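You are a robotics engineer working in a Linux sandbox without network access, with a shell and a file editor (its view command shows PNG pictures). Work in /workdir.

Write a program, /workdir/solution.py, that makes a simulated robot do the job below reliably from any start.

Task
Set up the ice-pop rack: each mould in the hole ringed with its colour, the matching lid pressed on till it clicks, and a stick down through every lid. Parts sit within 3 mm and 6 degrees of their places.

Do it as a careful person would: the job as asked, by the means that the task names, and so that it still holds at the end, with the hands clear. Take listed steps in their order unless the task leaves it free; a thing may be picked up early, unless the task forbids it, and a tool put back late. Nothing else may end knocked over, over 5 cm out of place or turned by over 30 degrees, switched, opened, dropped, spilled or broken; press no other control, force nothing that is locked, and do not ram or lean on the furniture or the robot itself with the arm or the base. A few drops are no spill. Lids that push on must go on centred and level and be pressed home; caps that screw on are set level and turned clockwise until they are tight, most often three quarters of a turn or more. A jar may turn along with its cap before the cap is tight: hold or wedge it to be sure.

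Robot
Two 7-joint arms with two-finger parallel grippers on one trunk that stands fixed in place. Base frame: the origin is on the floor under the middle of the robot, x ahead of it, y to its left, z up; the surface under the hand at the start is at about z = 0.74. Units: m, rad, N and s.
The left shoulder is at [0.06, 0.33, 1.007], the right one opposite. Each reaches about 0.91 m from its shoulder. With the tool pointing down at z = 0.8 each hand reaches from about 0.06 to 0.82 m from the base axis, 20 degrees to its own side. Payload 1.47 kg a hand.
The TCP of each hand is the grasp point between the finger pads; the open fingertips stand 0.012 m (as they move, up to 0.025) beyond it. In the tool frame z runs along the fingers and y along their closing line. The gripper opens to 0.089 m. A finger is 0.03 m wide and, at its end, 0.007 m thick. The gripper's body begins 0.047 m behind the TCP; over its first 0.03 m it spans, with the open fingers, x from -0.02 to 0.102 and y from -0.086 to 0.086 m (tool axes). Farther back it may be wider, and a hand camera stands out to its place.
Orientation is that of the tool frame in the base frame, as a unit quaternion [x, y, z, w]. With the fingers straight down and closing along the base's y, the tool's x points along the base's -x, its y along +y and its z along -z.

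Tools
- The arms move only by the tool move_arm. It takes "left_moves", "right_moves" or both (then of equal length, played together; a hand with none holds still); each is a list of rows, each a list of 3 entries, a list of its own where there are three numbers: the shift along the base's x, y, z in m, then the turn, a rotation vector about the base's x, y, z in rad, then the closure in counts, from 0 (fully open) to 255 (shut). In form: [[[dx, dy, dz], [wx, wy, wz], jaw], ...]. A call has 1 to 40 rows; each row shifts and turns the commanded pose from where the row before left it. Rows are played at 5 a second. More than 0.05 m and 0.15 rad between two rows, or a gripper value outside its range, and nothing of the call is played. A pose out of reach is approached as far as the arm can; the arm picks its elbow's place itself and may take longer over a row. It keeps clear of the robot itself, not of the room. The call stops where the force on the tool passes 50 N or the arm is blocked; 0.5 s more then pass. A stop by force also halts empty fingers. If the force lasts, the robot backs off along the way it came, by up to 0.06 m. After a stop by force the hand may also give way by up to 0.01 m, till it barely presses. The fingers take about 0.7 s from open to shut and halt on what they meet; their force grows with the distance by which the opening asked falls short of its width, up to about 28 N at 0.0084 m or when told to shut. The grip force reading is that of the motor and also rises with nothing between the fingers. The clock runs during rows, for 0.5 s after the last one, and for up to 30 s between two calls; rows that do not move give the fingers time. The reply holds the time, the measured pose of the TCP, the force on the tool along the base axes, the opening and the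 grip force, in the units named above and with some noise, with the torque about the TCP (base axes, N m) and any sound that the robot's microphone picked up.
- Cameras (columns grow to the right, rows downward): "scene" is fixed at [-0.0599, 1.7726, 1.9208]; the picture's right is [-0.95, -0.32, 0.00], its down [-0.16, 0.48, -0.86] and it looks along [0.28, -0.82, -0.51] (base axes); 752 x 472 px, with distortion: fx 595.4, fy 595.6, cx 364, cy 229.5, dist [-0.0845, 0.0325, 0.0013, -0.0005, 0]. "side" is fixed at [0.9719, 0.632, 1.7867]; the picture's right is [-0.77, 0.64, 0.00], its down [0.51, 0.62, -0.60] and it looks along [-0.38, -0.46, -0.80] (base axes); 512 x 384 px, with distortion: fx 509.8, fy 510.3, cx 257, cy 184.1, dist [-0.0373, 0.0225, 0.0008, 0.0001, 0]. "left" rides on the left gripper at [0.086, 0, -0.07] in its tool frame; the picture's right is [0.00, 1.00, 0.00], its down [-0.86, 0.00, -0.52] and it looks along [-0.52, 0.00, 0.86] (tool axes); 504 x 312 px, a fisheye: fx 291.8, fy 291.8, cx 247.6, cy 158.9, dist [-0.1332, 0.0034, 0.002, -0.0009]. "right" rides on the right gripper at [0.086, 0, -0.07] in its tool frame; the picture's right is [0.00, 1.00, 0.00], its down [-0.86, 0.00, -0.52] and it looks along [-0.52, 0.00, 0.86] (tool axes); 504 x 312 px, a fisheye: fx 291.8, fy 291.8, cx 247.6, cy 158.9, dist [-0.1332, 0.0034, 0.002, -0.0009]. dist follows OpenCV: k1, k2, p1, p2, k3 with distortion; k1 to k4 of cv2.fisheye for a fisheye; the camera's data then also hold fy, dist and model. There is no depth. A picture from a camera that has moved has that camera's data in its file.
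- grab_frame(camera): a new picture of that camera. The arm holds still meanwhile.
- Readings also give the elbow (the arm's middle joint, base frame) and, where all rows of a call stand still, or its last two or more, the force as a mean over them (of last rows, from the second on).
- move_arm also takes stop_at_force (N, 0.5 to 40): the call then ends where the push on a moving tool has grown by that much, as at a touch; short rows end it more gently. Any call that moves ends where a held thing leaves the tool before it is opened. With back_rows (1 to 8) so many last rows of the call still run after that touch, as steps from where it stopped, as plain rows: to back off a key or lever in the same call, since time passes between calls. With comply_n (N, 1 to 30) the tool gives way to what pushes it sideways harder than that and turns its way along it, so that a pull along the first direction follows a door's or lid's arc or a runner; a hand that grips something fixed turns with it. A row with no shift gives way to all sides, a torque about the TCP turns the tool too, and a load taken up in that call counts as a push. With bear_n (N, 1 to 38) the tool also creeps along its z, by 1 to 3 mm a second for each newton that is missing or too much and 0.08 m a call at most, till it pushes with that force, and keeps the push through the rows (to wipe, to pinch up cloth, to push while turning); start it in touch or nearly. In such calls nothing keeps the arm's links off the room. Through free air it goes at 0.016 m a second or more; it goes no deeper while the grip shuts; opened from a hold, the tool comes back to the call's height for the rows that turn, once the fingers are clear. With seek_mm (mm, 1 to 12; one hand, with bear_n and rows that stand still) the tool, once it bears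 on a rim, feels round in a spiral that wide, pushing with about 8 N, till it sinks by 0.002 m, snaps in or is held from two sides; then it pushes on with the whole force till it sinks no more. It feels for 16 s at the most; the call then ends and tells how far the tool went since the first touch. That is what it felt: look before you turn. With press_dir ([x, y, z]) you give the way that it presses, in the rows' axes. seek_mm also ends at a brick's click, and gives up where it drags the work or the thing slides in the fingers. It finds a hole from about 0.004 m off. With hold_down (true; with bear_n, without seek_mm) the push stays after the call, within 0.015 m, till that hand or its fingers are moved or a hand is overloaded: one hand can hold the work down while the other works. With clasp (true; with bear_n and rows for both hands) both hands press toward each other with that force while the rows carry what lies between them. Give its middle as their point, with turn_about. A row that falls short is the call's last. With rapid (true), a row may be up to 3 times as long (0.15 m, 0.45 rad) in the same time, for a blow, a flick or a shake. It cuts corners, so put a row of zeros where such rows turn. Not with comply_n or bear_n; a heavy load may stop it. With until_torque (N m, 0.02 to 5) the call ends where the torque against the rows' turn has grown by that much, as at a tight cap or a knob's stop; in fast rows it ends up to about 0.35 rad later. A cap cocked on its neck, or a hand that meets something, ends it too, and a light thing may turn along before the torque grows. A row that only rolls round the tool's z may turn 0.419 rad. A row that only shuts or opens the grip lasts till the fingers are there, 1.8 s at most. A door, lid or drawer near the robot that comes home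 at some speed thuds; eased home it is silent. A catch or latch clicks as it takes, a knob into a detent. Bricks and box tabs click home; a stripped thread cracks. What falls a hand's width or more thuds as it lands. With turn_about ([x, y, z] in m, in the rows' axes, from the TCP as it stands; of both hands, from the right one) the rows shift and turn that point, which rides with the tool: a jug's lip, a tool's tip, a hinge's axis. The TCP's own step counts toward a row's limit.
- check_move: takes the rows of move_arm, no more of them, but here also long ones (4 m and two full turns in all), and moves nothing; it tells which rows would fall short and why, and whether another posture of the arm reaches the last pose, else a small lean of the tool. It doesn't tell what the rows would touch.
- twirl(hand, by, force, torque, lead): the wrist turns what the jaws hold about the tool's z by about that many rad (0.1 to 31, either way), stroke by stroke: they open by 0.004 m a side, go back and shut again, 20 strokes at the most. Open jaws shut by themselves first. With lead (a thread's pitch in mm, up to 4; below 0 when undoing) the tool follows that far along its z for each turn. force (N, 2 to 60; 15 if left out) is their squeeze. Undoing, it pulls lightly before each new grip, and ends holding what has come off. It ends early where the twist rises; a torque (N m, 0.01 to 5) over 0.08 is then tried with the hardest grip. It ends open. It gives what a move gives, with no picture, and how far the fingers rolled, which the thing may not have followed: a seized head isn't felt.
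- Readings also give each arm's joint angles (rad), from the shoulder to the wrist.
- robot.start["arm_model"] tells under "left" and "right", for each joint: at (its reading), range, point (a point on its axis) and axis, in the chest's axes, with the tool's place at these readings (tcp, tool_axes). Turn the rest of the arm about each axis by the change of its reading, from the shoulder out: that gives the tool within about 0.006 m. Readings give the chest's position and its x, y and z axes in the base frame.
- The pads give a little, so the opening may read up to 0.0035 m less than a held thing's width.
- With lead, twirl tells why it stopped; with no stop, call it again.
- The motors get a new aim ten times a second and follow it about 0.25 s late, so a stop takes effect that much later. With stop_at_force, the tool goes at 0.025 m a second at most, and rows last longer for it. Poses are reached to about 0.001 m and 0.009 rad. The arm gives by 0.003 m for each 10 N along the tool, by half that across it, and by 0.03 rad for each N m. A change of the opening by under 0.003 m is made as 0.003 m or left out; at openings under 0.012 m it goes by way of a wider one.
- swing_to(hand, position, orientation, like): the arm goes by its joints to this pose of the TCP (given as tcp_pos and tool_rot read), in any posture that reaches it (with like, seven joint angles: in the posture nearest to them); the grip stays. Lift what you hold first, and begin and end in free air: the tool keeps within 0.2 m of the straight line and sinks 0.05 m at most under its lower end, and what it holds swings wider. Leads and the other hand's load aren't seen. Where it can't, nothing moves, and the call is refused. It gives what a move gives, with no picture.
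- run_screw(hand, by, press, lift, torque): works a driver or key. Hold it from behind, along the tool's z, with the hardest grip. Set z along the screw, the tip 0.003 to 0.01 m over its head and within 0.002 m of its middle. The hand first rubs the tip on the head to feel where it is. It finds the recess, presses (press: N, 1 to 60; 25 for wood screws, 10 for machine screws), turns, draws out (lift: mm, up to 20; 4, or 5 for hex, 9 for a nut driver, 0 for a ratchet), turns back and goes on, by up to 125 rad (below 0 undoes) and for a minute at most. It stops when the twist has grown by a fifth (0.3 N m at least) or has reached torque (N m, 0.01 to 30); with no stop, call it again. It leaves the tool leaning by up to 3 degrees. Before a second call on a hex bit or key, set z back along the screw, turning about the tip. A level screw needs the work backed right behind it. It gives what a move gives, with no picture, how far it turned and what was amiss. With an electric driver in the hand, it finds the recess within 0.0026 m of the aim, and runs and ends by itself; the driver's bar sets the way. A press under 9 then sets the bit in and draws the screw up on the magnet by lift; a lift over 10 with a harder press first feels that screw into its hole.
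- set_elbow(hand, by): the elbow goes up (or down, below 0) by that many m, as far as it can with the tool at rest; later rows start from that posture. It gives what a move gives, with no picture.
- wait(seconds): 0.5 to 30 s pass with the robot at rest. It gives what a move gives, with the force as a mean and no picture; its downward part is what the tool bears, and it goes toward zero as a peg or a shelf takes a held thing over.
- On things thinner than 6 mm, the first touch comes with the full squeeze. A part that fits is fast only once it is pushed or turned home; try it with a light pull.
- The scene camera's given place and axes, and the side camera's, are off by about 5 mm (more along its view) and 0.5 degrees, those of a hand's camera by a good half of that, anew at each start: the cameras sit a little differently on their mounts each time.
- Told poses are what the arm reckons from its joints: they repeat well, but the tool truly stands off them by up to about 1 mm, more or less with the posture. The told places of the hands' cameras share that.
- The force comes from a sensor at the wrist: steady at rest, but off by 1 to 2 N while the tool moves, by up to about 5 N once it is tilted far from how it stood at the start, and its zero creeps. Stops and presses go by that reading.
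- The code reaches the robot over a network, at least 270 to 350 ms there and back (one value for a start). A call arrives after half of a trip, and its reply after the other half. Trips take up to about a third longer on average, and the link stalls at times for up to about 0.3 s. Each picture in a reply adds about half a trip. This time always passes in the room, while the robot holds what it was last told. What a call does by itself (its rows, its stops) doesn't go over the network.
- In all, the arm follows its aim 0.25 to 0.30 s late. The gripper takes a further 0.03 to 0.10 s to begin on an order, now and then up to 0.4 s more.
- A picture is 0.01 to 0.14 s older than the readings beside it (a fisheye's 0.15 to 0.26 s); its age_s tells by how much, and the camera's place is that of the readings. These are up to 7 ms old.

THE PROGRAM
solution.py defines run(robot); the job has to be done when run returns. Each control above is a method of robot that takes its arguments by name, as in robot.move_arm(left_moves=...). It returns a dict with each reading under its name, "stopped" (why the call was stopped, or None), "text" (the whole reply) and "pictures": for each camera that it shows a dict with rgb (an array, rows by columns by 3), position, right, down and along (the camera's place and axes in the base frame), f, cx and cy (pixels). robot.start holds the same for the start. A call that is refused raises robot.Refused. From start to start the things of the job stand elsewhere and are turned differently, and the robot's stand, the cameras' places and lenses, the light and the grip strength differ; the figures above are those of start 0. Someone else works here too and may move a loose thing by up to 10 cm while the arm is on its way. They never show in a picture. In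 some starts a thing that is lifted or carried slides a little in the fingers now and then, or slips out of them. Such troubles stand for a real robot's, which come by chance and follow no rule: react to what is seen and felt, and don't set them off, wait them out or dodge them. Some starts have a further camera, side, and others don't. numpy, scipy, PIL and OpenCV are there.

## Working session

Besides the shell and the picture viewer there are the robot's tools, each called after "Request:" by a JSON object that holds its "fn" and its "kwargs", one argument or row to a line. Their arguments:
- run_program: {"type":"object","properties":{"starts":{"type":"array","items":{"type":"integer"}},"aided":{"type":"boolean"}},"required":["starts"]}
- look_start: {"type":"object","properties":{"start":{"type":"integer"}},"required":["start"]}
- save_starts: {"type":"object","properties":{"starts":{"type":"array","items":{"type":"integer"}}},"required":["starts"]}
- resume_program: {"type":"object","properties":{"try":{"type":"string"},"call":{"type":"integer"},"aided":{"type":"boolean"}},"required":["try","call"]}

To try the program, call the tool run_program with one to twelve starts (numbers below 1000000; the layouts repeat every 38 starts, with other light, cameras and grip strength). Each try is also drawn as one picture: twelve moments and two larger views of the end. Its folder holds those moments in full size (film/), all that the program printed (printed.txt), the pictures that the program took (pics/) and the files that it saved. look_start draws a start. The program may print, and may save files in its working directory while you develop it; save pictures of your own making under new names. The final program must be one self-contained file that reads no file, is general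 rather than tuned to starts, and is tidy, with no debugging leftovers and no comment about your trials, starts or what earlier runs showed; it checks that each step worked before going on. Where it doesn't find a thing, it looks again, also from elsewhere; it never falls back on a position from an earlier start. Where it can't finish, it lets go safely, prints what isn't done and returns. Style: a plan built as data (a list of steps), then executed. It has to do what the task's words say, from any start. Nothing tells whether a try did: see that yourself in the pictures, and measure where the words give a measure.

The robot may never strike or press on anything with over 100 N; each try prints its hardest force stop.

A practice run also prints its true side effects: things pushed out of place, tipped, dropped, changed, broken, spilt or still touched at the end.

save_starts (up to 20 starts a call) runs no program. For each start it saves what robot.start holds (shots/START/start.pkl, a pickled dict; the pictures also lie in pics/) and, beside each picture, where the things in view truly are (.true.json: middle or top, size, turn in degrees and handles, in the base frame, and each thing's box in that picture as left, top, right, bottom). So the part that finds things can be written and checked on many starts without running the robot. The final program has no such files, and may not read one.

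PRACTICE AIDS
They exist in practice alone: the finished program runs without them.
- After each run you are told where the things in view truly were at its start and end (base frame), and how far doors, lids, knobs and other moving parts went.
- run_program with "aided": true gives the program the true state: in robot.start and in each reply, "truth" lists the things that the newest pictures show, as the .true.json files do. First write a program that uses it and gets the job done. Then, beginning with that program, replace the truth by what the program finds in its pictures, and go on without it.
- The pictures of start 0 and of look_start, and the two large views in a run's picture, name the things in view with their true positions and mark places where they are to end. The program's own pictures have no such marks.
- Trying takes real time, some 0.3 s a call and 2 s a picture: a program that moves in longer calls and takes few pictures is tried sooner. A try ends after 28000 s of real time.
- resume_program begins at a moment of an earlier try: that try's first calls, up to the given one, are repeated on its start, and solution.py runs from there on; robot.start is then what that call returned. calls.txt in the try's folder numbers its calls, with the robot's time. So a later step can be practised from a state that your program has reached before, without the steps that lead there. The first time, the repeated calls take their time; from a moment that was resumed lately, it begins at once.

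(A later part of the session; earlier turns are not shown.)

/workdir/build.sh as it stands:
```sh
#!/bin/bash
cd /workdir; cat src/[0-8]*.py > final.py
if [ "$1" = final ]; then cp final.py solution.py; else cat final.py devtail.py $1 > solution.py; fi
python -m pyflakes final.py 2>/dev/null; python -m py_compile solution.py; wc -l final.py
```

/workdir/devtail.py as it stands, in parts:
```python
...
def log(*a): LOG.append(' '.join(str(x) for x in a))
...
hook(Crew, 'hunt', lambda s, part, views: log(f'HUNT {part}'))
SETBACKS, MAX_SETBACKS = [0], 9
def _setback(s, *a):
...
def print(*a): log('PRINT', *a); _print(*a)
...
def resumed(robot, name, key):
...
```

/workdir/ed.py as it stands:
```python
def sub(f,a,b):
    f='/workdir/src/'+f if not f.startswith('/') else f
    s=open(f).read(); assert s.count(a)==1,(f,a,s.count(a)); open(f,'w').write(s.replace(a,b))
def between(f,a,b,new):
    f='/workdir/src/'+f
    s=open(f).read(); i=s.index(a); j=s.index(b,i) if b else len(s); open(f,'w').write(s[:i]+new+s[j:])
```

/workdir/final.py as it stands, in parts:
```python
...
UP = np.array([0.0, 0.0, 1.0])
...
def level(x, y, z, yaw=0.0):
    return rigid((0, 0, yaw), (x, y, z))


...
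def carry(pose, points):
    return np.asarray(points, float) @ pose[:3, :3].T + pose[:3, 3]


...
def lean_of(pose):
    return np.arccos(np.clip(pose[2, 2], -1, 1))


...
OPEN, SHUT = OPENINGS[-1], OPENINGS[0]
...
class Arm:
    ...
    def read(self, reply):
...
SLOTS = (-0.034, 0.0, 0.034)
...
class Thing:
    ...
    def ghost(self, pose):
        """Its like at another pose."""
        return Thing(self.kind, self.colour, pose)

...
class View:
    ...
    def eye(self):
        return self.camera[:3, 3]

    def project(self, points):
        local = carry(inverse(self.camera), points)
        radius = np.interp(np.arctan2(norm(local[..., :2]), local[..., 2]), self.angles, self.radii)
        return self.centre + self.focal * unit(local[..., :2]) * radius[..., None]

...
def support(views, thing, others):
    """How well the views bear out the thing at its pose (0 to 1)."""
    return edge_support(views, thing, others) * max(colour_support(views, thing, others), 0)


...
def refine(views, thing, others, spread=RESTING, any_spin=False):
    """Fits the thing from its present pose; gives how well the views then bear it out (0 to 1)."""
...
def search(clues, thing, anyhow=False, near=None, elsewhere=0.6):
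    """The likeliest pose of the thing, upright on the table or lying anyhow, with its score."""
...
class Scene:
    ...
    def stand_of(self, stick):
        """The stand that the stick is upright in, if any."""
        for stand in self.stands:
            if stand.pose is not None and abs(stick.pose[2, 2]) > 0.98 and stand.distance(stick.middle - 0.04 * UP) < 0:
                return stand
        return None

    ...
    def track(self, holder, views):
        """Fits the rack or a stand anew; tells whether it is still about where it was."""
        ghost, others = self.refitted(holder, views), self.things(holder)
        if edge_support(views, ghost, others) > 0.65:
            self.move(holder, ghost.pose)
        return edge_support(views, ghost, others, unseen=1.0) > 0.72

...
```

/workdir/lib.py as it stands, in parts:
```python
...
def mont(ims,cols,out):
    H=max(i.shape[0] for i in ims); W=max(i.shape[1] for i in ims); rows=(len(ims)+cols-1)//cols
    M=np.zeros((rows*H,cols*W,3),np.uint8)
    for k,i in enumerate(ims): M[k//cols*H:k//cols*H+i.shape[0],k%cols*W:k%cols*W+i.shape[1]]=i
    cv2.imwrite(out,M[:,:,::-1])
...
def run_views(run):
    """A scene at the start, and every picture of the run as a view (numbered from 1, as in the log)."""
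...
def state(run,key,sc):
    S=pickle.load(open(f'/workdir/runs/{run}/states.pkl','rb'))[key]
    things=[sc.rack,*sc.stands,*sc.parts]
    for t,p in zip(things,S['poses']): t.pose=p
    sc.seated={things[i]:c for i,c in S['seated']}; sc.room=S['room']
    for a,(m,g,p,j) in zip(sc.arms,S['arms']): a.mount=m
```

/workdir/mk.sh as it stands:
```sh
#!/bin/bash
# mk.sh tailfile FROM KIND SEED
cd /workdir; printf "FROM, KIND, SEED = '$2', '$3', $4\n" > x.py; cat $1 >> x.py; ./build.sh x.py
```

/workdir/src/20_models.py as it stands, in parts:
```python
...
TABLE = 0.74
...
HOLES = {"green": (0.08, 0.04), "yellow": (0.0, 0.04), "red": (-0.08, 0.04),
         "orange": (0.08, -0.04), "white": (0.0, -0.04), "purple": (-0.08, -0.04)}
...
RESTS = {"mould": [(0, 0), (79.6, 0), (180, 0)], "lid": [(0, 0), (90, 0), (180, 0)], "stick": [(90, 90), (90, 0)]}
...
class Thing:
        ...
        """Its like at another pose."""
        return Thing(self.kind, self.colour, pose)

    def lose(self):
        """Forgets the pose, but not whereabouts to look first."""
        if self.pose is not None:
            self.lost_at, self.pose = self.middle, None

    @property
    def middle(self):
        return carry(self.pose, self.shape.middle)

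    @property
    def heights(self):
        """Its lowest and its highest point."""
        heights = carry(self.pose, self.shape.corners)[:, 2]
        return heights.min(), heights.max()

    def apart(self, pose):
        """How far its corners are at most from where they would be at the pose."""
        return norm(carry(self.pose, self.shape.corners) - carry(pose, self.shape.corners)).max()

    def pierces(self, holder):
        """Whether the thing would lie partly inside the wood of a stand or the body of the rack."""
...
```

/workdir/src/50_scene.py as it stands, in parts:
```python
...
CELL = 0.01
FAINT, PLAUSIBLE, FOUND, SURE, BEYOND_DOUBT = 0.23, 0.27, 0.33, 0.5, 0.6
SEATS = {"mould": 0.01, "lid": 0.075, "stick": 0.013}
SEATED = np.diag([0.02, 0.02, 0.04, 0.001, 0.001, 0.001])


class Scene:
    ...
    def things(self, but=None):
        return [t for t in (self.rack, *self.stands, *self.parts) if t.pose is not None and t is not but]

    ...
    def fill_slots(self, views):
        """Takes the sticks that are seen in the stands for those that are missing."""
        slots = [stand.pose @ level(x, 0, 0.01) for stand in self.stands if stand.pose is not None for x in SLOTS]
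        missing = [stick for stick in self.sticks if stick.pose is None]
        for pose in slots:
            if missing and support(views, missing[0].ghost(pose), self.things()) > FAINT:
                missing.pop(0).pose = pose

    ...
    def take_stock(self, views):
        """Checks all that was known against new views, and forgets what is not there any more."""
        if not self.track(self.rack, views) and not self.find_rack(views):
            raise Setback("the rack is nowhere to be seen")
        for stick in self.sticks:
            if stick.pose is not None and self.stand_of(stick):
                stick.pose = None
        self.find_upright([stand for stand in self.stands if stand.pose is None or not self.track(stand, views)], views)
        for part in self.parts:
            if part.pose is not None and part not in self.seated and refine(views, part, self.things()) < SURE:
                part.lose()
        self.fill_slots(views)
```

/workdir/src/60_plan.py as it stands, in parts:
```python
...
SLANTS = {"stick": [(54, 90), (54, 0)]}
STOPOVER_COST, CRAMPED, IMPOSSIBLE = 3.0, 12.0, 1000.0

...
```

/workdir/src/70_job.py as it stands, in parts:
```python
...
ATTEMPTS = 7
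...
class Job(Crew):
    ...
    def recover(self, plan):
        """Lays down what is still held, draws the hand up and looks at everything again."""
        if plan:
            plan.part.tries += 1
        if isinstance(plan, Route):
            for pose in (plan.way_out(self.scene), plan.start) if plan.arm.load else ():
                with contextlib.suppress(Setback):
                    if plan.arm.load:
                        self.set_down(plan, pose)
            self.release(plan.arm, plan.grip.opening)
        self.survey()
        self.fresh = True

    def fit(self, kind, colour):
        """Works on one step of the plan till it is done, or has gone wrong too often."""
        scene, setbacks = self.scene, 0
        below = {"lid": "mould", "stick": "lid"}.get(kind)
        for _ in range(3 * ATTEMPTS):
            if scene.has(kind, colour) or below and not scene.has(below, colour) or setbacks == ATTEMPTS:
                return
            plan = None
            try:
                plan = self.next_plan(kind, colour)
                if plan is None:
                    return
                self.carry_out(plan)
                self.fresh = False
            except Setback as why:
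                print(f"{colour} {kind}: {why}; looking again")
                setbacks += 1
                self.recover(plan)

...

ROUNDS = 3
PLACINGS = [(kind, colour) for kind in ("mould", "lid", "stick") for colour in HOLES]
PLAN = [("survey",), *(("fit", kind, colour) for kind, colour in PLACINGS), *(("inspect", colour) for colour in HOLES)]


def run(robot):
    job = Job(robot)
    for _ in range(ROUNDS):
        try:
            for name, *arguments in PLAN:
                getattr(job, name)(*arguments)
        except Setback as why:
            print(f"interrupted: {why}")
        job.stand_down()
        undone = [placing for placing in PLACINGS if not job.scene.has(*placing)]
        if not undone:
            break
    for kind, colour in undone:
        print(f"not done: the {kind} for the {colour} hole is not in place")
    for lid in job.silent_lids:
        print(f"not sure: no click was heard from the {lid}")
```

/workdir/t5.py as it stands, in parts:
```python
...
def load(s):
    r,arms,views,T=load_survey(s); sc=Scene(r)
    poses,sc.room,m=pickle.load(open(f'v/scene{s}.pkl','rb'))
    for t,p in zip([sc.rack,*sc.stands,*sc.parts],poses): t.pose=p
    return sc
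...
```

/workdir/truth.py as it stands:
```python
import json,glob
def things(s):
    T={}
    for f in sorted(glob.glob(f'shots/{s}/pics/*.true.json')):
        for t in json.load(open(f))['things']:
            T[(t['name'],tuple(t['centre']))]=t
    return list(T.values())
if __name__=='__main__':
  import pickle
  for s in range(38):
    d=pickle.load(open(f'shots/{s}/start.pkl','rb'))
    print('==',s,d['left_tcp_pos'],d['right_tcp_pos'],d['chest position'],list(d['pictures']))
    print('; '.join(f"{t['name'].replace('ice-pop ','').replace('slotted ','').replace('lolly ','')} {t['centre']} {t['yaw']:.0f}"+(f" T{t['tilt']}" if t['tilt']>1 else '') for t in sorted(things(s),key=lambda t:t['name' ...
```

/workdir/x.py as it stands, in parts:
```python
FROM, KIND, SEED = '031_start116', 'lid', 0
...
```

View /workdir/v/a.png

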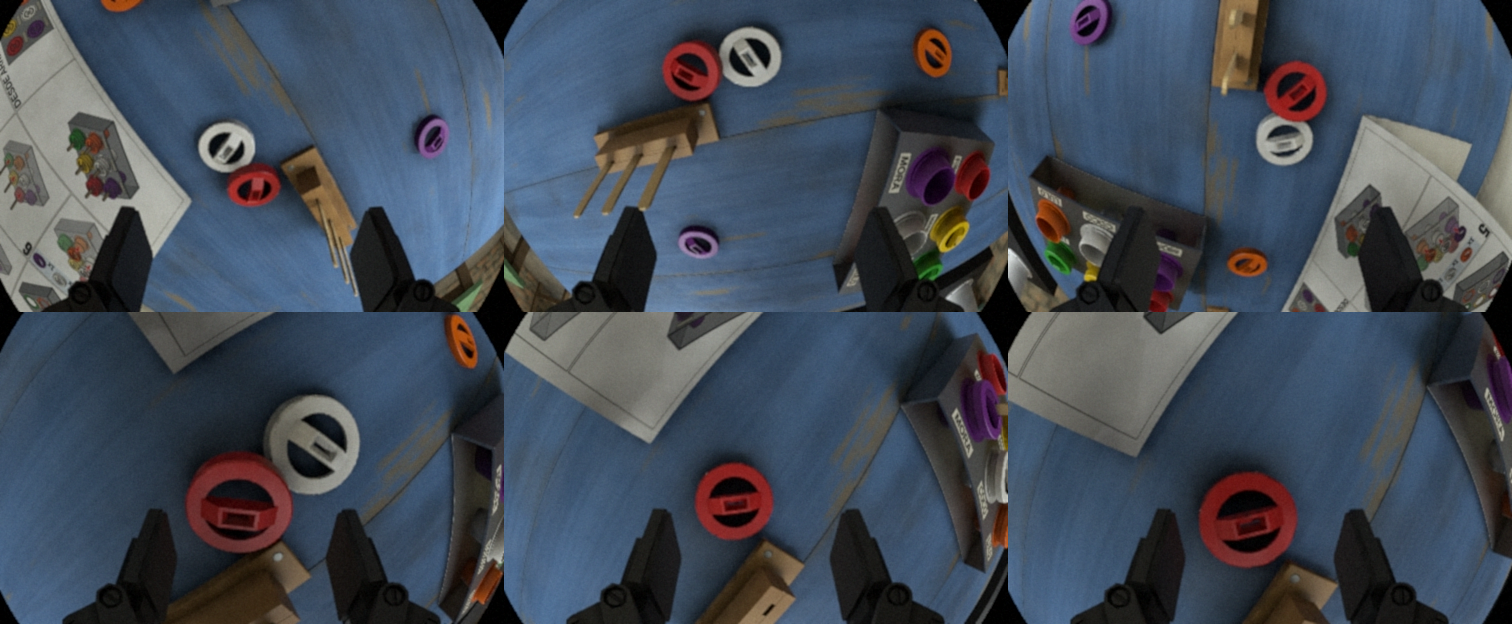

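```bash
cd /workdir && cat > e.py <<'EOF'
from ed import *
sub('20_models.py','''    def apart(self, pose):
''','''    @property
    def propped(self):
        """Whether it lies on or against something else, and may so shift when that is taken away."""
        leans = np.radians([lean for lean, _ in RESTS[self.kind]])
        return abs(leans - lean_of(self.pose)).min() > 0.07 or self.heights[0] > TABLE + 0.006

    def apart(self, pose):
''')
sub('50_scene.py','''            if part.pose is not None and part not in self.seated and refine(views, part, self.things()) < SURE:
                part.lose()
''','''            loose = part.pose is not None and part not in self.seated
            if loose and (part.propped or refine(views, part, self.things()) < SURE):
                part.lose()
''')
sub('60_plan.py','STOPOVER_COST, CRAMPED, IMPOSSIBLE = 3.0, 12.0, 1000.0','STOPOVER_COST, CRAMPED, HEMMED_IN, IMPOSSIBLE = 3.0, 12.0, 50.0, 1000.0')
sub('70_job.py','''        if plan:
            plan.part.tries += 1
        if isinstance(plan, Route):
''','''        if isinstance(plan, Route):
''')
sub('70_job.py','''        """Works on one step of the plan till it is done, or has gone wrong too often."""''',
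'''        """Works on one step of the plan till it is done or has gone wrong too often, sooner if there is no room."""''')
sub('70_job.py','or setbacks == ATTEMPTS:','or setbacks >= ATTEMPTS:')
sub('70_job.py','''                setbacks += 1
''','''                weight = 3 if plan and plan.cost > HEMMED_IN else 1
                setbacks += weight
                if plan:
                    plan.part.tries += weight
''')
between('70_job.py','ROUNDS = 3','def run(robot)','''ROUNDS = 3
KINDS = ("mould", "lid", "stick")

# Each kind is gone through twice, since a part may be hemmed in till another has been taken away.
PLAN = [("survey",),
        *(("fit", kind, colour) for kind in KINDS for colour in 2 * list(HOLES)),
        *(("inspect", colour) for colour in HOLES)]


''')
sub('70_job.py','for placing in PLACINGS if','for placing in itertools.product(KINDS, HOLES) if')
EOF
python e.py; awk 'length>120{print FILENAME": "FNR": "length}' src/*.py; sed -i 's/SETBACKS, MAX_SETBACKS = \[0\], 9/SETBACKS, MAX_SETBACKS = [0], 16/' devtail.py; ./build.sh; sed -n '/^    def fit/,$p' src/70_job.py; sed -n '/lies otherwise/{x;p;x;p};h' runs/036_start130/log.txt | cut -c1-150; grep "PICK white lid" runs/036_start130/log.txt | cut -c1-120; grep -n "PICK red lid" -B2 runs/036_start131/log.txt | head -4 | cut -c1-120; grep "#20[3-6] " runs/036_start131/log.txt | cut -c1-100;  sed -n '291,296p' runs/036_start131/log.txt | cut -c1-120
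```

```text
2027 final.py
    def fit(self, kind, colour):
        """Works on one step of the plan till it is done or has gone wrong too often, sooner if there is no room."""
        scene, setbacks = self.scene, 0
        below = {"lid": "mould", "stick": "lid"}.get(kind)
        for _ in range(3 * ATTEMPTS):
            if scene.has(kind, colour) or below and not scene.has(below, colour) or setbacks >= ATTEMPTS:
                return
            plan = None
            try:
                plan = self.next_plan(kind, colour)
                if plan is None:
                    return
                self.carry_out(plan)
                self.fresh = False
            except Setback as why:
                print(f"{colour} {kind}: {why}; looking again")
                weight = 3 if plan and plan.cost > HEMMED_IN else 1
                setbacks += weight
                if plan:
                    plan.part.tries += weight
                self.recover(plan)

    def stand_down(self):
        """Leaves nothing in the hands, and the hands clear of the table."""
        for arm in self.scene.arms:
            with contextlib.suppress(Setback):
                if arm.load:
                    self.release(arm)
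                self.park(arm)


# ----------------------------------------------------------------- the plan

ROUNDS = 3
KINDS = ("mould", "lid", "stick")

# Each kind is gone through twice, since a part may be hemmed in till another has been taken away.
PLAN = [("survey",),
        *(("fit", kind, colour) for kind in KINDS for colour in 2 * list(HOLES)),
        *(("inspect", colour) for colour in HOLES)]


def run(robot):
    job = Job(robot)
    for _ in range(ROUNDS):
        try:
            for name, *arguments in PLAN:
                getattr(job, name)(*arguments)
        except Setback as why:
            print(f"interrupted: {why}")
        job.stand_down()
        undone = [placing for placing in itertools.product(KINDS, HOLES) if not job.scene.has(*placing)]
        if not undone:
            break
    for kind, colour in undone:
        print(f"not done: the {kind} for the {colour} hole is not in place")
    for lid in job.silent_lids:
        print(f"not sure: no click was heard from the {lid}")
    refine white lid 0.73 (e 0.77) [741.2 423.9 749.1] yaw -46.9 lean 0.2 moved [ 1.3 -0.5  0.9] 
!! SETBACK the white lid lies otherwise than it seemed
!! SETBACK the white lid lies otherwise than it seemed
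PRINT white lid: the white lid lies otherwise than it seemed; looking again
PICK white lid [739.8 424.4 748.2] yaw 34.5 lean 0.1 by left lean +0>-0 w 0.0535 cost 0.8 to white
PICK white lid [739.2 423.8 749.3] yaw -45.6 lean 0.3 by left lean -0>-0 w 0.0535 cost 0.9 to white
277-    track grey rack True e 0.83 moved [-0.1  0.3 -0.2] 
278-    refine yellow lid 0.76 (e 0.81) [554.  -39.6 826.6] yaw 166.2 lean 1.2 moved [1.5 0.3 2.5] 
279:PICK red lid [861.8 335.4 749.4] yaw -9.2 lean 0.2 by left lean -27>-27 w 0.0535 cost 2.0 to red
--
  #203 look right pic53
  #204 t509.6 move r n19  p[ 579.9 -169.8 1050.4] F[0.0, -0.3, -0.4] w88.7 q7 -120 el1.28   
  #205 look right pic54
  #206 t515.6 move r n18  p[ 379.5 -519.4 1050.4] F[0.1, 0.0, 0.2] w88.7 q7 -96 el1.30   
PUT red lid
  #187 t462.2 move l n20  p[762.5 171.  925.1] F[0.1, 0.4, -0.2] w0.0 q7 41 el1.21 STOP stopped in row 11 (left hand): t
!! SETBACK the red lid slipped out of the fingers
PRINT red lid: the red lid slipped out of the fingers; looking again
  #188 t464.3 move l n3  p[762.6 170.6 924.9] F[-0.1, -0.4, 0.0] w67.9 q7 41 el1.21   
SURVEY
```

```bash
cd /workdir && cat > x_go.py <<'EOF'
_whole = _run
def _run(robot):
    global Job
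    job = resumed(robot, FROM, SEED); sc = job.scene
    for arm in sc.arms: arm.parked = False; arm.jaw = OPEN
    (sc.lids if SEED[0] == 'lid' else sc.moulds)[SEED[1]].lose()
    Job = lambda robot: job
    _whole(robot)
EOF
./mk.sh x_go.py 036_start131 lid "('lid','red')"
```

```text
2027 final.py
```

Request:
{"fn": "resume_program", "kwargs": {
  "try": "036_start131",
  "call": 188
}}

```text
start 131: the program ran to its end; ended at 2406 s after 582 calls; force stops 0; side effects: none; picture: runs/037_start131/film.png
truly, at the start (base frame, m): ice-pop rack middle [0.564, 0.005, 0.77], turned 166.0 degrees; red ice-pop mould middle [0.771, -0.247, 0.777], turned 84.0 degrees; lolly stick middle [0.722, 0.323, 0.807], turned -90.0 degrees; yellow ice-pop mould middle [0.439, 0.321, 0.777], turned 164.0 degrees; lolly stick middle [0.722, 0.289, 0.807], turned -90.0 degrees; green ice-pop mould middle [0.643, -0.425, 0.777], turned -9.0 degrees; lolly stick middle [0.722, 0.255, 0.807], turned -90.0 degrees; purple ice-pop mould middle [0.57, 0.497, 0.777], turned -9.0 degrees; lolly stick middle [0.722, -0.213, 0.807], turned -90.0 degrees; white ice-pop mould middle [0.608, -0.32, 0.777], turned -105.0 degrees; lolly stick middle [0.722, -0.247, 0.807], turned -90.0 degrees; orange ice-pop mould middle [0.782, 0.067, 0.777], turned 35.0 degrees; lolly stick middle [0.722, -0.281, 0.807], turned -90.0 degrees; red slotted lid middle [0.862, 0.335, 0.749], turned 170.0 degrees; yellow slotted lid middle [0.439, -0.251, 0.749], turned 178.0 degrees; green slotted lid middle [0.531, -0.176, 0.749], turned -99.0 degrees
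truly, at the end (base frame, m): ice-pop rack middle [0.564, 0.005, 0.77], turned 166.0 degrees; red ice-pop mould middle [0.63, -0.06, 0.787], turned 121.0 degrees; lolly stick middle [0.553, -0.04, 0.81], turned -13.0 degrees; yellow ice-pop mould middle [0.553, -0.04, 0.787], turned 143.0 degrees; lolly stick middle [0.651, 0.018, 0.81], turned 166.0 degrees; green ice-pop mould middle [0.476, -0.02, 0.787], turned 30.0 degrees; lolly stick middle [0.476, -0.02, 0.81], turned -14.0 degrees; purple ice-pop mould middle [0.651, 0.017, 0.787], turned -81.0 degrees; lolly stick middle [0.631, -0.06, 0.81], turned 165.0 degrees; white ice-pop mould middle [0.573, 0.038, 0.787], turned -51.0 degrees; lolly stick middle [0.495, 0.058, 0.81], turned 167.0 degrees; orange ice-pop mould middle [0.495, 0.058, 0.787], turned 1.0 degrees; lolly stick middle [0.574, 0.038, 0.81], turned 170.0 degrees; red slotted lid middle [0.63, -0.06, 0.825], turned 166.0 degrees; yellow slotted lid middle [0.553, -0.04, 0.825], turned 166.0 degrees; green slotted lid middle [0.476, -0.02, 0.825], turned -14.0 degrees
red lid: the fingers met something on their way to the red lid; looking again
red lid: the fingers met something on their way to the red lid; looking again
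red lid: the fingers met something on their way to the red lid; looking again
red lid: the red lid is not where it was; looking again
```

```bash
cd /workdir; grep -E "^(PICK|PUT|SETDOWN|!!|HUNT|DRAG|SURVEYED)|polish|HEARD" runs/037_start131/log.txt | sed 's/.*HEARD/HEARD/' | cut -c1-130 | awk '!/stick/' | tail -42; n=$(grep -n "is not where it was" runs/037_start131/log.txt | head -1 | cut -d: -f1); sed -n "$((n-9)),$((n))p" runs/037_start131/log.txt | cut -c1-130
```

```text
HUNT red lid
    polish red lid 0.76 [776.5 224.5 755.7] yaw -133.8 lean 14.9 
SURVEYED missing [] seated 8 cpu 18
PICK red lid [776.5 224.5 755.7] yaw -133.8 lean 14.9 by left lean -22>-9 w 0.0535 cost 166.9 to red
!! SETBACK the fingers met something on their way to the red lid
HUNT red lid
    polish red lid 0.66 [776.  224.5 755.5] yaw 45.3 lean 13.5 
SURVEYED missing [] seated 8 cpu 40
PICK red lid [776.  224.5 755.5] yaw 45.3 lean 13.5 by left lean -59>-8 w 0.0535 cost 184.2 to table @64
!! SETBACK the fingers met something on their way to the red lid
HUNT red lid
    polish red lid 0.69 [776.  224.6 755.2] yaw 46.4 lean 12.4 
SURVEYED missing [] seated 8 cpu 60
PICK red lid [776.  224.6 755.2] yaw 46.4 lean 12.4 by left lean -19>-9 w 0.0535 cost 135.2 to table @0
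!! SETBACK the fingers met something on their way to the red lid
HUNT red lid
    polish red lid 0.67 [776.1 224.6 755.4] yaw -133.4 lean 13.4 
PICK orange lid [759.8 -21.2 749.4] yaw 54.9 lean 0.0 by left lean -18>-18 w 0.0535 cost 2.1 to orange
PUT orange lid
HEARD snap 
PICK white lid [773.8 172.6 749.6] yaw 22.1 lean 0.4 by left lean -9>-9 w 0.0535 cost 4.2 to table @0
SETDOWN white lid
PICK white lid [ 400.  -220.   749.5] yaw 30.0 lean 0.0 by right lean +0>-0 w 0.0535 cost 0.9 to white
PUT white lid
HEARD snap 
PICK purple lid [563.9 287.9 748.8] yaw 23.1 lean 0.5 by left lean +0>-0 w 0.0535 cost 0.9 to purple
PUT purple lid
HEARD snap 
PICK red lid [776.1 224.6 755.4] yaw -133.4 lean 13.4 by left lean -21>-9 w 0.0535 cost 118.4 to red
!! SETBACK the red lid is not where it was
HUNT red lid
    polish red lid 0.75 [768.9 197.3 749.4] yaw -156.4 lean 0.2 
PICK red lid [768.9 197.3 749.4] yaw -156.4 lean 0.2 by left lean -9>-9 w 0.0535 cost 12.4 to table @0
SETDOWN red lid
PICK red lid [ 400.  -220.   749.5] yaw 150.0 lean 0.0 by right lean +0>+0 w 0.0535 cost 0.8 to red
PUT red lid
HEARD snap 
SURVEYED missing [] seated 17 cpu 593
  #249 t1317.9 move l n5  p[648.9  17.6 925.6] F[-0.5, 0.1, -0.4] w40.9 q7 -29 el1.18   
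  #250 look left pic85
    track grey rack True e 0.82 moved [ 0.4  0.4 -0.2] 
    refine purple lid 0.75 (e 0.80) [649.8  17.2 825.1] yaw -15.6 lean 1.5 moved [ 0.8 -0.   0.9] 
PICK red lid [776.1 224.6 755.4] yaw -133.4 lean 13.4 by left lean -21>-9 w 0.0535 cost 118.4 to red
  #251 t1325.1 move l n12  p[773.7 231.2 924.5] F[-0.2, -0.1, -0.3] w67.6 q7 -47 el1.14   
  #252 t1329.4 move l n17 {'stop_at_force': 6.0} p[774.  231.1 846.2] F[-0.5, -0.4, -0.3] w67.6 q7 -51 el1.13   
  #253 look left pic86
    refine red lid 0.06 (e 0.33) [770.6 222.6 755.6] yaw 180.0 lean 13.3 moved [-5.6 -2.   0.2] 
!! SETBACK the red lid is not where it was
```

```bash
cd /workdir && n=$(grep -n "shows_stick False" runs/037_start131/log.txt | head -1 | cut -d: -f1); sed -n "$((n-3)),\$p" runs/037_start131/log.txt | grep -vE "move|set_|track" | cut -c1-130 | head -70
```

```text
sed: invalid option -- '3'
Usage: sed [OPTION]... {script-only-if-no-other-script} [input-file]...

  -n, --quiet, --silent
                 suppress automatic printing of pattern space
      --debug
                 annotate program execution
  -e script, --expression=script
                 add the script to the commands to be executed
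  -f script-file, --file=script-file
                 add the contents of script-file to the commands to be executed
  --follow-symlinks
                 follow symlinks when processing in place
  -i[SUFFIX], --in-place[=SUFFIX]
                 edit files in place (makes backup if SUFFIX supplied)
  -l N, --line-length=N
                 specify the desired line-wrap length for the 'l' command
  --posix
                 disable all GNU extensions.
  -E, -r, --regexp-extended
                 use extended regular expressions in the script
                 (for portability use POSIX -E).
  -s, --separate
                 consider files as separate rather than as a single,
                 continuous long stream.
      --sandbox
                 operate in sandbox mode (disable e/r/w commands).
  -u, --unbuffered
                 load minimal amounts of data from the input files and flush
                 the output buffers more often
  -z, --null-data
                 separate lines by NUL characters
      --help     display this help and exit
      --version  output version information and exit

If no -e, --expression, -f, or --file option is given, then the first
non-option argument is taken as the sed script to interpret.  All
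remaining arguments are names of input files; if no input files are
specified, then the standard input is read.

GNU sed home page: <https://www.gnu.org/software/sed/>.
General help using GNU software: <https://www.gnu.org/gethelp/>.
```

```bash
cd /workdir && grep -nE "^(PICK|PUT|!!|HUNT|SURVEY|LOOKINTO|cpu)|shows_stick|polish|search" runs/037_start131/log.txt | tail -48 | cut -c1-120; tail -5 runs/037_start131/log.txt | cut -c1-150
```

```text
686:LOOKINTO
690:    shows_stick True
691:PICK wood stick [ 722.1 -282.   807. ] yaw -89.9 lean 0.3 by right lean +0>+0 w 0.002 cost 0.3 to white
702:PUT wood stick
718:LOOKINTO
721:    shows_stick True
722:LOOKINTO
725:    shows_stick True
726:LOOKINTO
729:    shows_stick True
730:LOOKINTO
733:    shows_stick True
734:LOOKINTO
738:    shows_stick True
739:LOOKINTO
742:    shows_stick True
743:LOOKINTO
748:SURVEY
769:HUNT wood stick
770:    search wood stick 0.11 [570.5 -15.  801.1] yaw 11.9 lean 90.0 
777:    search wood stick 0.12 [567.  -18.3 802.2] yaw 146.5 lean 89.8 
778:    polish wood stick 0.10 [574.9 -15.7 800.6] yaw 7.4 lean 90.1 
779:    search wood stick 0.01 [556.8   0.2 804.9] yaw 90.1 lean 89.7 
786:    search wood stick 0.13 [568.2 -19.1 800.8] yaw 146.6 lean 90.1 
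787:    polish wood stick 0.13 [566.7 -17.9 801.5] yaw 143.6 lean 89.7 
788:    search wood stick 0.19 [588.3 -73.2 774.8] yaw -2.7 lean 128.9 
795:    search wood stick 0.00 nowhere 
796:    search wood stick 0.26 [712.6 278.5 805.5] yaw -144.2 lean 17.4 
804:    search wood stick 0.26 [701.7 291.5 799.5] yaw 65.1 lean 159.9 
805:    polish wood stick 0.38 [709.7 289.9 801.3] yaw 66.3 lean 168.6 
807:SURVEYED missing [] seated 17 cpu 593
808:PICK wood stick [709.7 289.9 801.3] yaw 88.4 lean 168.6 by left lean +2>-9 w 0.01 cost 1.3 to purple
818:PUT wood stick
840:LOOKINTO
843:    shows_stick True
844:LOOKINTO
847:    shows_stick True
848:LOOKINTO
851:    shows_stick True
852:LOOKINTO
856:    shows_stick True
857:LOOKINTO
861:    shows_stick True
862:LOOKINTO
865:    shows_stick True
866:LOOKINTO
869:    shows_stick True
871:cpu 593.237499203
  #580 t2400.1 move l n7  p[614.2  -2.6 925. ] F[0.2, 0.3, -1.0] w88.7 q7 -105 el1.19   
  #581 look left pic194
    shows_stick True
  #582 t2405.4 move l n20  p[ 380.7  518.9 1050.3] F[0.2, 0.0, -1.1] w88.7 q7 -95 el1.30   
cpu 593.237499203
```

```bash
cd /workdir && grep -nE "^(PICK wood|!!|HUNT wood|SURVEYED)|polish wood|search wood" runs/037_start131/log.txt | head -34 | cut -c1-120; sed -n '808,817p' runs/037_start131/log.txt | cut -c1-130
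```

```text
43:SURVEYED missing [] seated 8 cpu 18
54:!! SETBACK the fingers met something on their way to the red lid
98:SURVEYED missing [] seated 8 cpu 40
109:!! SETBACK the fingers met something on their way to the red lid
153:SURVEYED missing [] seated 8 cpu 60
163:!! SETBACK the fingers met something on their way to the red lid
201:HUNT wood stick
202:    search wood stick 0.07 [554.1 -21.4 739.8] yaw -29.6 lean 90.0 
209:    search wood stick 0.05 [578.2   7.9 832.6] yaw -178.1 lean 46.7 
210:    polish wood stick 0.06 [579.4   4.2 837.6] yaw 165.8 lean 46.3 
211:    search wood stick 0.00 nowhere 
235:HUNT wood stick
236:    search wood stick 0.13 [578.7 -30.5 740.8] yaw -34.1 lean 90.0 
243:    search wood stick 0.11 [531.8 -46.1 801.1] yaw 66.8 lean 90.1 
244:    polish wood stick 0.05 [525.3 -43.4 801.2] yaw 51.4 lean 87.4 
245:    search wood stick 0.08 [545.1  -9.8 806.8] yaw -34.5 lean 89.9 
252:    search wood stick 0.00 nowhere 
253:    search wood stick 0.06 [578.7 -89.1 779.5] yaw 91.6 lean 47.7 
260:    search wood stick 0.10 [530.4 -67.7 740.5] yaw 75.8 lean 90.0 
261:    polish wood stick 0.10 [524.4 -73.8 755.5] yaw 77.3 lean 105.8 
262:    search wood stick 0.00 nowhere 
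269:SURVEYED missing ['wood stick'] seated 8 cpu 265
389:!! SETBACK the red lid is not where it was
424:HUNT wood stick
425:    search wood stick 0.15 [888.2 107.8 786. ] yaw 27.9 lean 46.4 
433:    search wood stick 0.00 nowhere 
434:    search wood stick 0.09 [576.6 -19.6 799.9] yaw 167.2 lean 89.5 
441:    search wood stick 0.03 [582.7   1.4 805. ] yaw -156.5 lean 90.0 
442:    polish wood stick 0.09 [597.3  49.2 798. ] yaw -69.6 lean 63.5 
443:    search wood stick 0.03 [601.5  36.5 741. ] yaw -118.4 lean 90.0 
450:    search wood stick 0.05 [554.5  -8.3 804.9] yaw -171.0 lean 90.2 
451:    polish wood stick 0.04 [570.4   0.5 806.9] yaw 75.8 lean 79.7 
452:    search wood stick 0.01 [544.2 -18.  739.7] yaw -168.6 lean 90.0 
459:    search wood stick 0.06 [591.1 -72.1 783. ] yaw 174.3 lean 135.2 
PICK wood stick [709.7 289.9 801.3] yaw 88.4 lean 168.6 by left lean +2>-9 w 0.01 cost 1.3 to purple
  #541 t2309.1 move l n21  p[718.2 289.6 938.7] F[0.3, 0.4, -1.1] w19.7 q7 6 el1.18   
  #542 look left pic184
    track wood stand True e 0.76 moved [ 0.  -0.6 -1.7] 
  #543 t2311.3 move l n4  p[717.8 289.6 891. ] F[0.1, 0.3, -0.9] w19.7 q7 7 el1.18   
  #544 look left pic185
    track wood stand True e 0.76 moved [-0.2 -0.1  0.5] 
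  #545 t2313.9 move l n6 {'stop_at_force': 4.0} p[718.  289.7 862. ] F[0.2, 0.3, -0.7] w19.7 q7 7 el1.17   
  #546 t2315.6 move l n3  p[718.1 288.6 862.4] F[0.3, -2.1, -0.5] w9.9 q7 7 el1.17   
  #547 t2317.4 move l n5  p[728.7 289.3 913.8] F[0.1, 0.4, -1.0] w9.9 q7 6 el1.16   
```

```bash
cd /workdir && sed -n '154,163p' runs/037_start131/log.txt | sed "s/STOP stopped in row.*asked.*/STOPF/" | cut -c1-130; cat > t37.py <<'EOF'
from lib import *
import re
run='037_start131'
sc,first,views=run_views(run); state(run,('stick','green'),sc)
L=open(f'runs/{run}/log.txt').read().split('\n')
pics=[int(re.search(r'pic(\d+)',l).group(1)) for l in L[190:200]+L[796:805] if ' look ' in l]+[184]; print(pics)
ims=[]
for k in pics[-7:]:
    v=views[k]; c=v.project(np.array([0.722,0.289,0.81])).astype(int); c=np.clip(c,(90,78),(414,234))
    ims.append(cv2.resize(v.rgb[c[1]-78:c[1]+78,c[0]-90:c[0]+90],None,fx=2,fy=2,interpolation=cv2.INTER_CUBIC))
mont(ims,4,'v/a.png')
EOF
python t37.py
```

```text
PICK red lid [776.  224.6 755.2] yaw 46.4 lean 12.4 by left lean -19>-9 w 0.0535 cost 135.2 to table @0
  #93 t774.0 move l n25  p[773.4 229.7 925.6] F[-0.4, -0.2, -0.4] w67.9 q7 -28 el1.15   
  #94 t778.3 move l n17 {'stop_at_force': 6.0} p[772.8 230.2 845.7] F[-0.4, -0.4, -0.4] w67.9 q7 -30 el1.14   
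  #95 look left pic38
    refine red lid 0.74 (e 0.82) [775.6 224.5 755.3] yaw 46.3 lean 12.4 moved [-0.4 -0.1  0.1] 
  #96 t781.7 move l n10 {'stop_at_force': 6.0} p[773.1 229.8 800.7] F[-0.3, -0.4, -0.2] w67.9 q7 -31 el1.12   
  #97 look left pic39
    refine red lid 0.78 (e 0.86) [775.5 224.2 755.4] yaw 46.6 lean 12.4 moved [-0.  -0.3  0.1] 
  #98 t784.0 move l n6 {'stop_at_force': 4.0} p[772.8 228.7 791.3] F[1.4, -1.7, -0.6] w67.9 q7 -31 el1.12 STOPF
!! SETBACK the fingers met something on their way to the red lid
[48, 49, 50, 181, 182, 183, 184]
```

View /workdir/v/a.png

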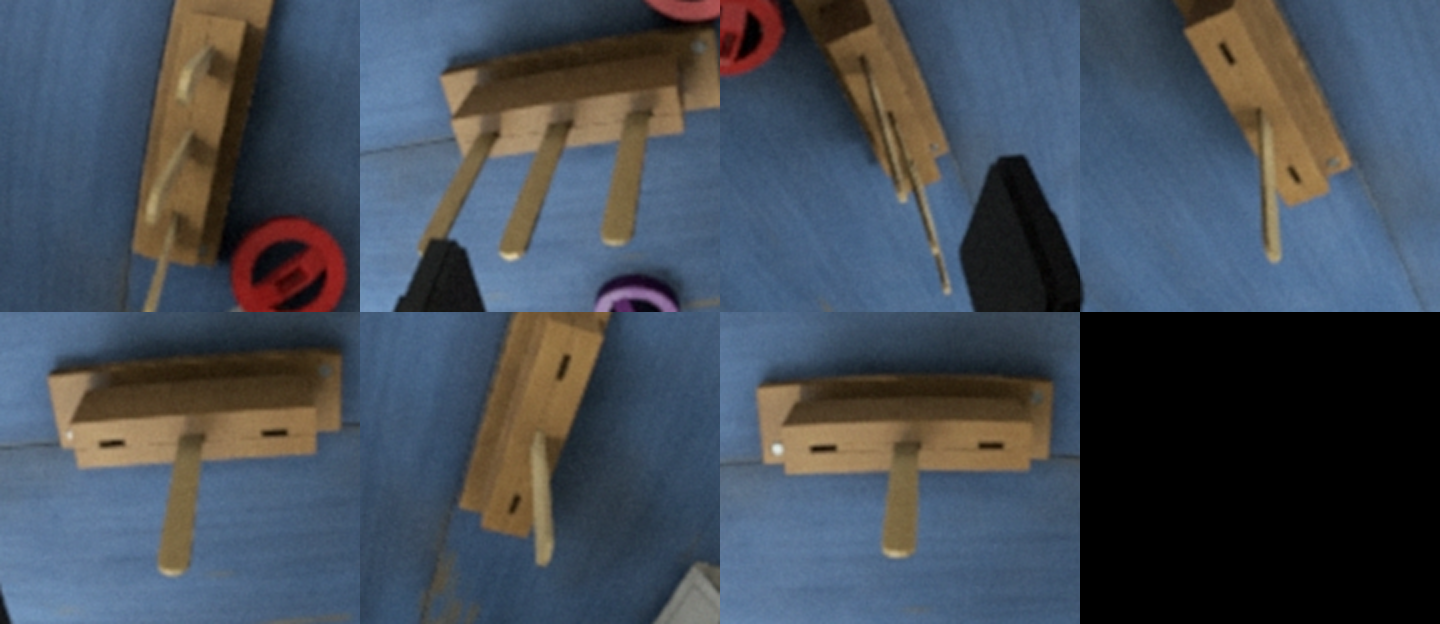

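```bash
cd /workdir && cat > t39.py <<'EOF'
from lib import *
import re
for run in sys.argv[1:]:
    sc,first,views=run_views(run); L=open(f'runs/{run}/log.txt').read().split('\n')
    S=pickle.load(open(f'runs/{run}/states.pkl','rb'))
    for i,l in enumerate(L):
        if l!='SURVEY': continue
        looks=[x for x in L[i:i+40] if ' look ' in x][:8]; n=int(looks[0].split()[0][1:])
        keys=[k for k in S if S[k]['n']<=n] or list(S)[:1]; state(run,max(keys,key=lambda k:S[k]['n']),sc)
        for a,(m,g,p,j) in zip(sc.arms,S[keys[-1]]['arms']): a.gains=g
        vs=[views[int(re.search(r'pic(\d+)',x).group(1))] for x in looks]
        for s in sc.sticks:
            if s.pose is not None and sc.stand_of(s): s.pose=None
        for st in sc.stands: sc.track(st,vs)
        out=[]
        for pose in [st.pose@level(x,0,0.01) for st in sc.stands for x in SLOTS]:
            g=Thing('stick','wood',pose); a=support(vs,g,sc.things())
            lever=g.middle-carry(pose,0.02*UP); spread=np.diag([0,0,0.02,0.0005,0.0005,0.0005])
            for k in 0,1: spread[:,k]=np.r_[0.02*np.eye(3)[k],np.cross(0.02*np.eye(3)[k],lever)]
            b=refine(vs,g,sc.things(),spread)
            out.append(f'{a:.2f}/{b:.2f}@{np.degrees(lean_of(g.pose)):.0f}')
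        print(run[4:],n,' '.join(out),flush=True)
EOF
python t39.py 037_start131 036_start134 035_start121 > o1.txt & python t39.py 035_start123 035_start128 036_start130 036_start139 036_start132 > o2.txt; wait; cat o1.txt o2.txt
```

```text
start131 4 0.41/0.78@1 0.37/0.64@1 0.37/0.72@1 0.59/0.80@1 0.49/0.75@1 0.48/0.73@1
start131 37 0.40/0.79@1 0.35/0.69@2 0.42/0.70@1 0.59/0.77@1 0.53/0.76@1 0.42/0.70@1
start131 70 0.38/0.72@1 0.30/0.70@1 0.35/0.69@1 0.58/0.81@1 0.51/0.73@1 0.54/0.72@1
start131 102 0.40/0.75@1 0.24/0.68@3 0.41/0.66@1 0.65/0.77@2 0.54/0.72@1 0.46/0.69@1
start131 257 0.35/0.78@1 0.18/0.68@3 0.36/0.68@1 0.62/0.79@1 0.58/0.73@1 0.50/0.70@2
start131 500 0.09/0.12@1 0.20/0.72@3 0.07/0.07@2 0.07/0.05@5 0.06/0.05@2 0.05/0.04@3
start134 3 0.45/0.75@1 0.44/0.71@1 0.50/0.80@1 0.50/0.78@1 0.51/0.76@1 0.57/0.76@1
start134 302 0.41/0.68@1 0.40/0.70@1 0.38/0.78@2 0.53/0.79@2 0.59/0.75@1 0.13/0.20@3
start121 4 0.69/0.71@1 0.64/0.66@0 0.71/0.72@0 0.43/0.76@1 0.46/0.77@1 0.55/0.82@2
start121 204 0.66/0.72@2 0.47/0.66@1 0.54/0.75@1 0.53/0.74@1 0.52/0.76@1 0.59/0.80@2
start121 383 0.67/0.70@1 0.48/0.62@2 0.55/0.68@1 0.07/0.05@2 0.48/0.80@1 0.51/0.78@1
start123 4 0.34/0.65@1 0.39/0.68@1 0.44/0.71@1 0.66/0.80@1 0.56/0.77@1 0.55/0.80@1
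start123 260 0.38/0.65@1 0.39/0.68@1 0.41/0.70@1 0.56/0.76@1 0.49/0.74@1 0.51/0.77@1
start123 362 0.36/0.72@2 0.13/0.15@2 0.12/0.14@1 0.55/0.78@1 0.52/0.75@2 0.53/0.78@1
start128 4 0.53/0.68@1 0.44/0.72@1 0.46/0.75@1 0.54/0.76@1 0.48/0.78@1 0.59/0.76@1
start128 303 0.52/0.62@1 0.51/0.73@1 0.46/0.80@1 0.58/0.78@1 0.41/0.79@2 0.07/0.09@2
start130 3 0.44/0.65@1 0.43/0.65@1 0.54/0.67@1 0.58/0.76@1 0.56/0.69@1 0.60/0.67@2
start130 122 0.36/0.59@1 0.33/0.61@1 0.34/0.60@1 0.57/0.73@1 0.48/0.62@1 0.45/0.67@1
start130 257 0.44/0.64@1 0.39/0.67@1 0.41/0.73@1 0.51/0.76@2 0.51/0.73@1 0.52/0.78@1
start139 4 0.40/0.68@2 0.38/0.67@1 0.46/0.72@1 0.66/0.76@2 0.60/0.75@1 0.63/0.77@1
start132 4 0.43/0.70@1 0.41/0.70@1 0.47/0.72@1 0.68/0.77@1 0.65/0.73@1 0.64/0.72@1
start132 206 0.46/0.66@0 0.50/0.69@1 0.51/0.76@1 0.59/0.76@1 0.56/0.71@1 0.61/0.78@1
```

```bash
cd /workdir && cat > e.py <<'EOF'
from ed import *
sub('50_scene.py','''SEATED = np.diag([0.02, 0.02, 0.04, 0.001, 0.001, 0.001])
''','''SEATED = np.diag([0.02, 0.02, 0.04, 0.001, 0.001, 0.001])
''')
sub('50_scene.py','''support(views, missing[0].ghost(pose), self.things()) > FAINT''','''refine(views, missing[0].ghost(pose), self.things(), SEATED) > FOUND''')
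sub('/workdir/t39.py','b=refine(vs,g,sc.things(),spread)','b=refine(vs,g,sc.things(),SEATED)')
EOF
python e.py; ./build.sh; python t39.py 037_start131 036_start134 035_start121 031_start116 031_start118 > o1.txt & python t39.py 035_start123 035_start128 036_start130 031_start115 031_start120 030_start112 > o2.txt; wait; cat o1.txt o2.txt | grep -oE "/[0-9.-]+@" | tr -d '/@' | sort -n | tr '\n' ' '
```

```text
2027 final.py
0.04 0.06 0.06 0.06 0.06 0.07 0.08 0.08 0.08 0.09 0.10 0.10 0.12 0.13 0.16 0.17 0.22 0.61 0.63 0.64 0.64 0.65 0.65 0.66 0.66 0.66 0.67 0.67 0.67 0.67 0.67 0.67 0.67 0.68 0.68 0.68 0.68 0.68 0.68 0.69 0.69 0.69 0.69 0.69 0.69 0.69 0.69 0.69 0.70 0.70 0.70 0.70 0.70 0.70 0.70 0.70 0.70 0.70 0.71 0.71 0.71 0.71 0.71 0.71 0.71 0.71 0.71 0.71 0.71 0.71 0.71 0.71 0.71 0.71 0.71 0.71 0.72 0.72 0.72 0.72 0.72 0.72 0.72 0.72 0.72 0.72 0.72 0.73 0.73 0.73 0.73 0.73 0.73 0.73 0.73 0.73 0.73 0.73 0.73 0.73 0.73 0.73 0.73 0.73 0.74 0.74 0.74 0.74 0.74 0.74 0.74 0.74 0.74 0.74 0.74 0.74 0.74 0.74 0.74 0.74 0.74 0.74 0.74 0.74 0.74 0.74 0.74 0.74 0.75 0.75 0.75 0.75 0.75 0.75 0.75 0.75 0.75 0.75 0.75 0.75 0.75 0.75 0.75 0.75 0.75 0.75 0.75 0.75 0.75 0.75 0.75 0.75 0.75 0.75 0.75 0.75 0.75 0.75 0.76 0.76 0.76 0.76 0.76 0.76 0.76 0.76 0.76 0.76 0.76 0.76 0.76 0.76 0.76 0.76 0.76 0.76 0.76 0.76 0.76 0.76 0.77 0.77 0.77 0.77 0.77 0.77 0.77 0.77 0.77 0.77 0.77 0.77 0.77 0.77 0.77 0.78 0.78 0.78 0.78 0.78 0.78 0.78 0.78 0.78 0.78 0.78 0.78 0.78 0.78 0.78 0.78 0.78 0.78 0.78 0.78 0.78 0.78 0.78 0.78 0.79 0.79 0.79 0.79 0.79 0.79 0.79 0.79 0.79 0.79 0.80 0.80 0.80 0.80 0.80 0.80 0.80 0.80 0.80 0.80 0.80 0.80 0.80 0.80 0.80 0.80 0.81 0.81 0.81 0.81 0.81 0.81 0.81 0.82 0.82 0.82 0.83 0.83 0.84 
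```

```bash
cd /workdir && cat > e.py <<'EOF'
from ed import *
sub('50_scene.py','FAINT, PLAUSIBLE, FOUND, SURE, BEYOND_DOUBT = 0.23, 0.27, 0.33, 0.5, 0.6','FAINT, PLAUSIBLE, FOUND, LIKELY, SURE, BEYOND_DOUBT = 0.23, 0.27, 0.33, 0.42, 0.5, 0.6')
sub('50_scene.py','self.things(), SEATED) > FOUND','self.things(), SEATED) > LIKELY')
EOF
python e.py; ./build.sh; cp -r src old/src_038
```

```text
2027 final.py
```

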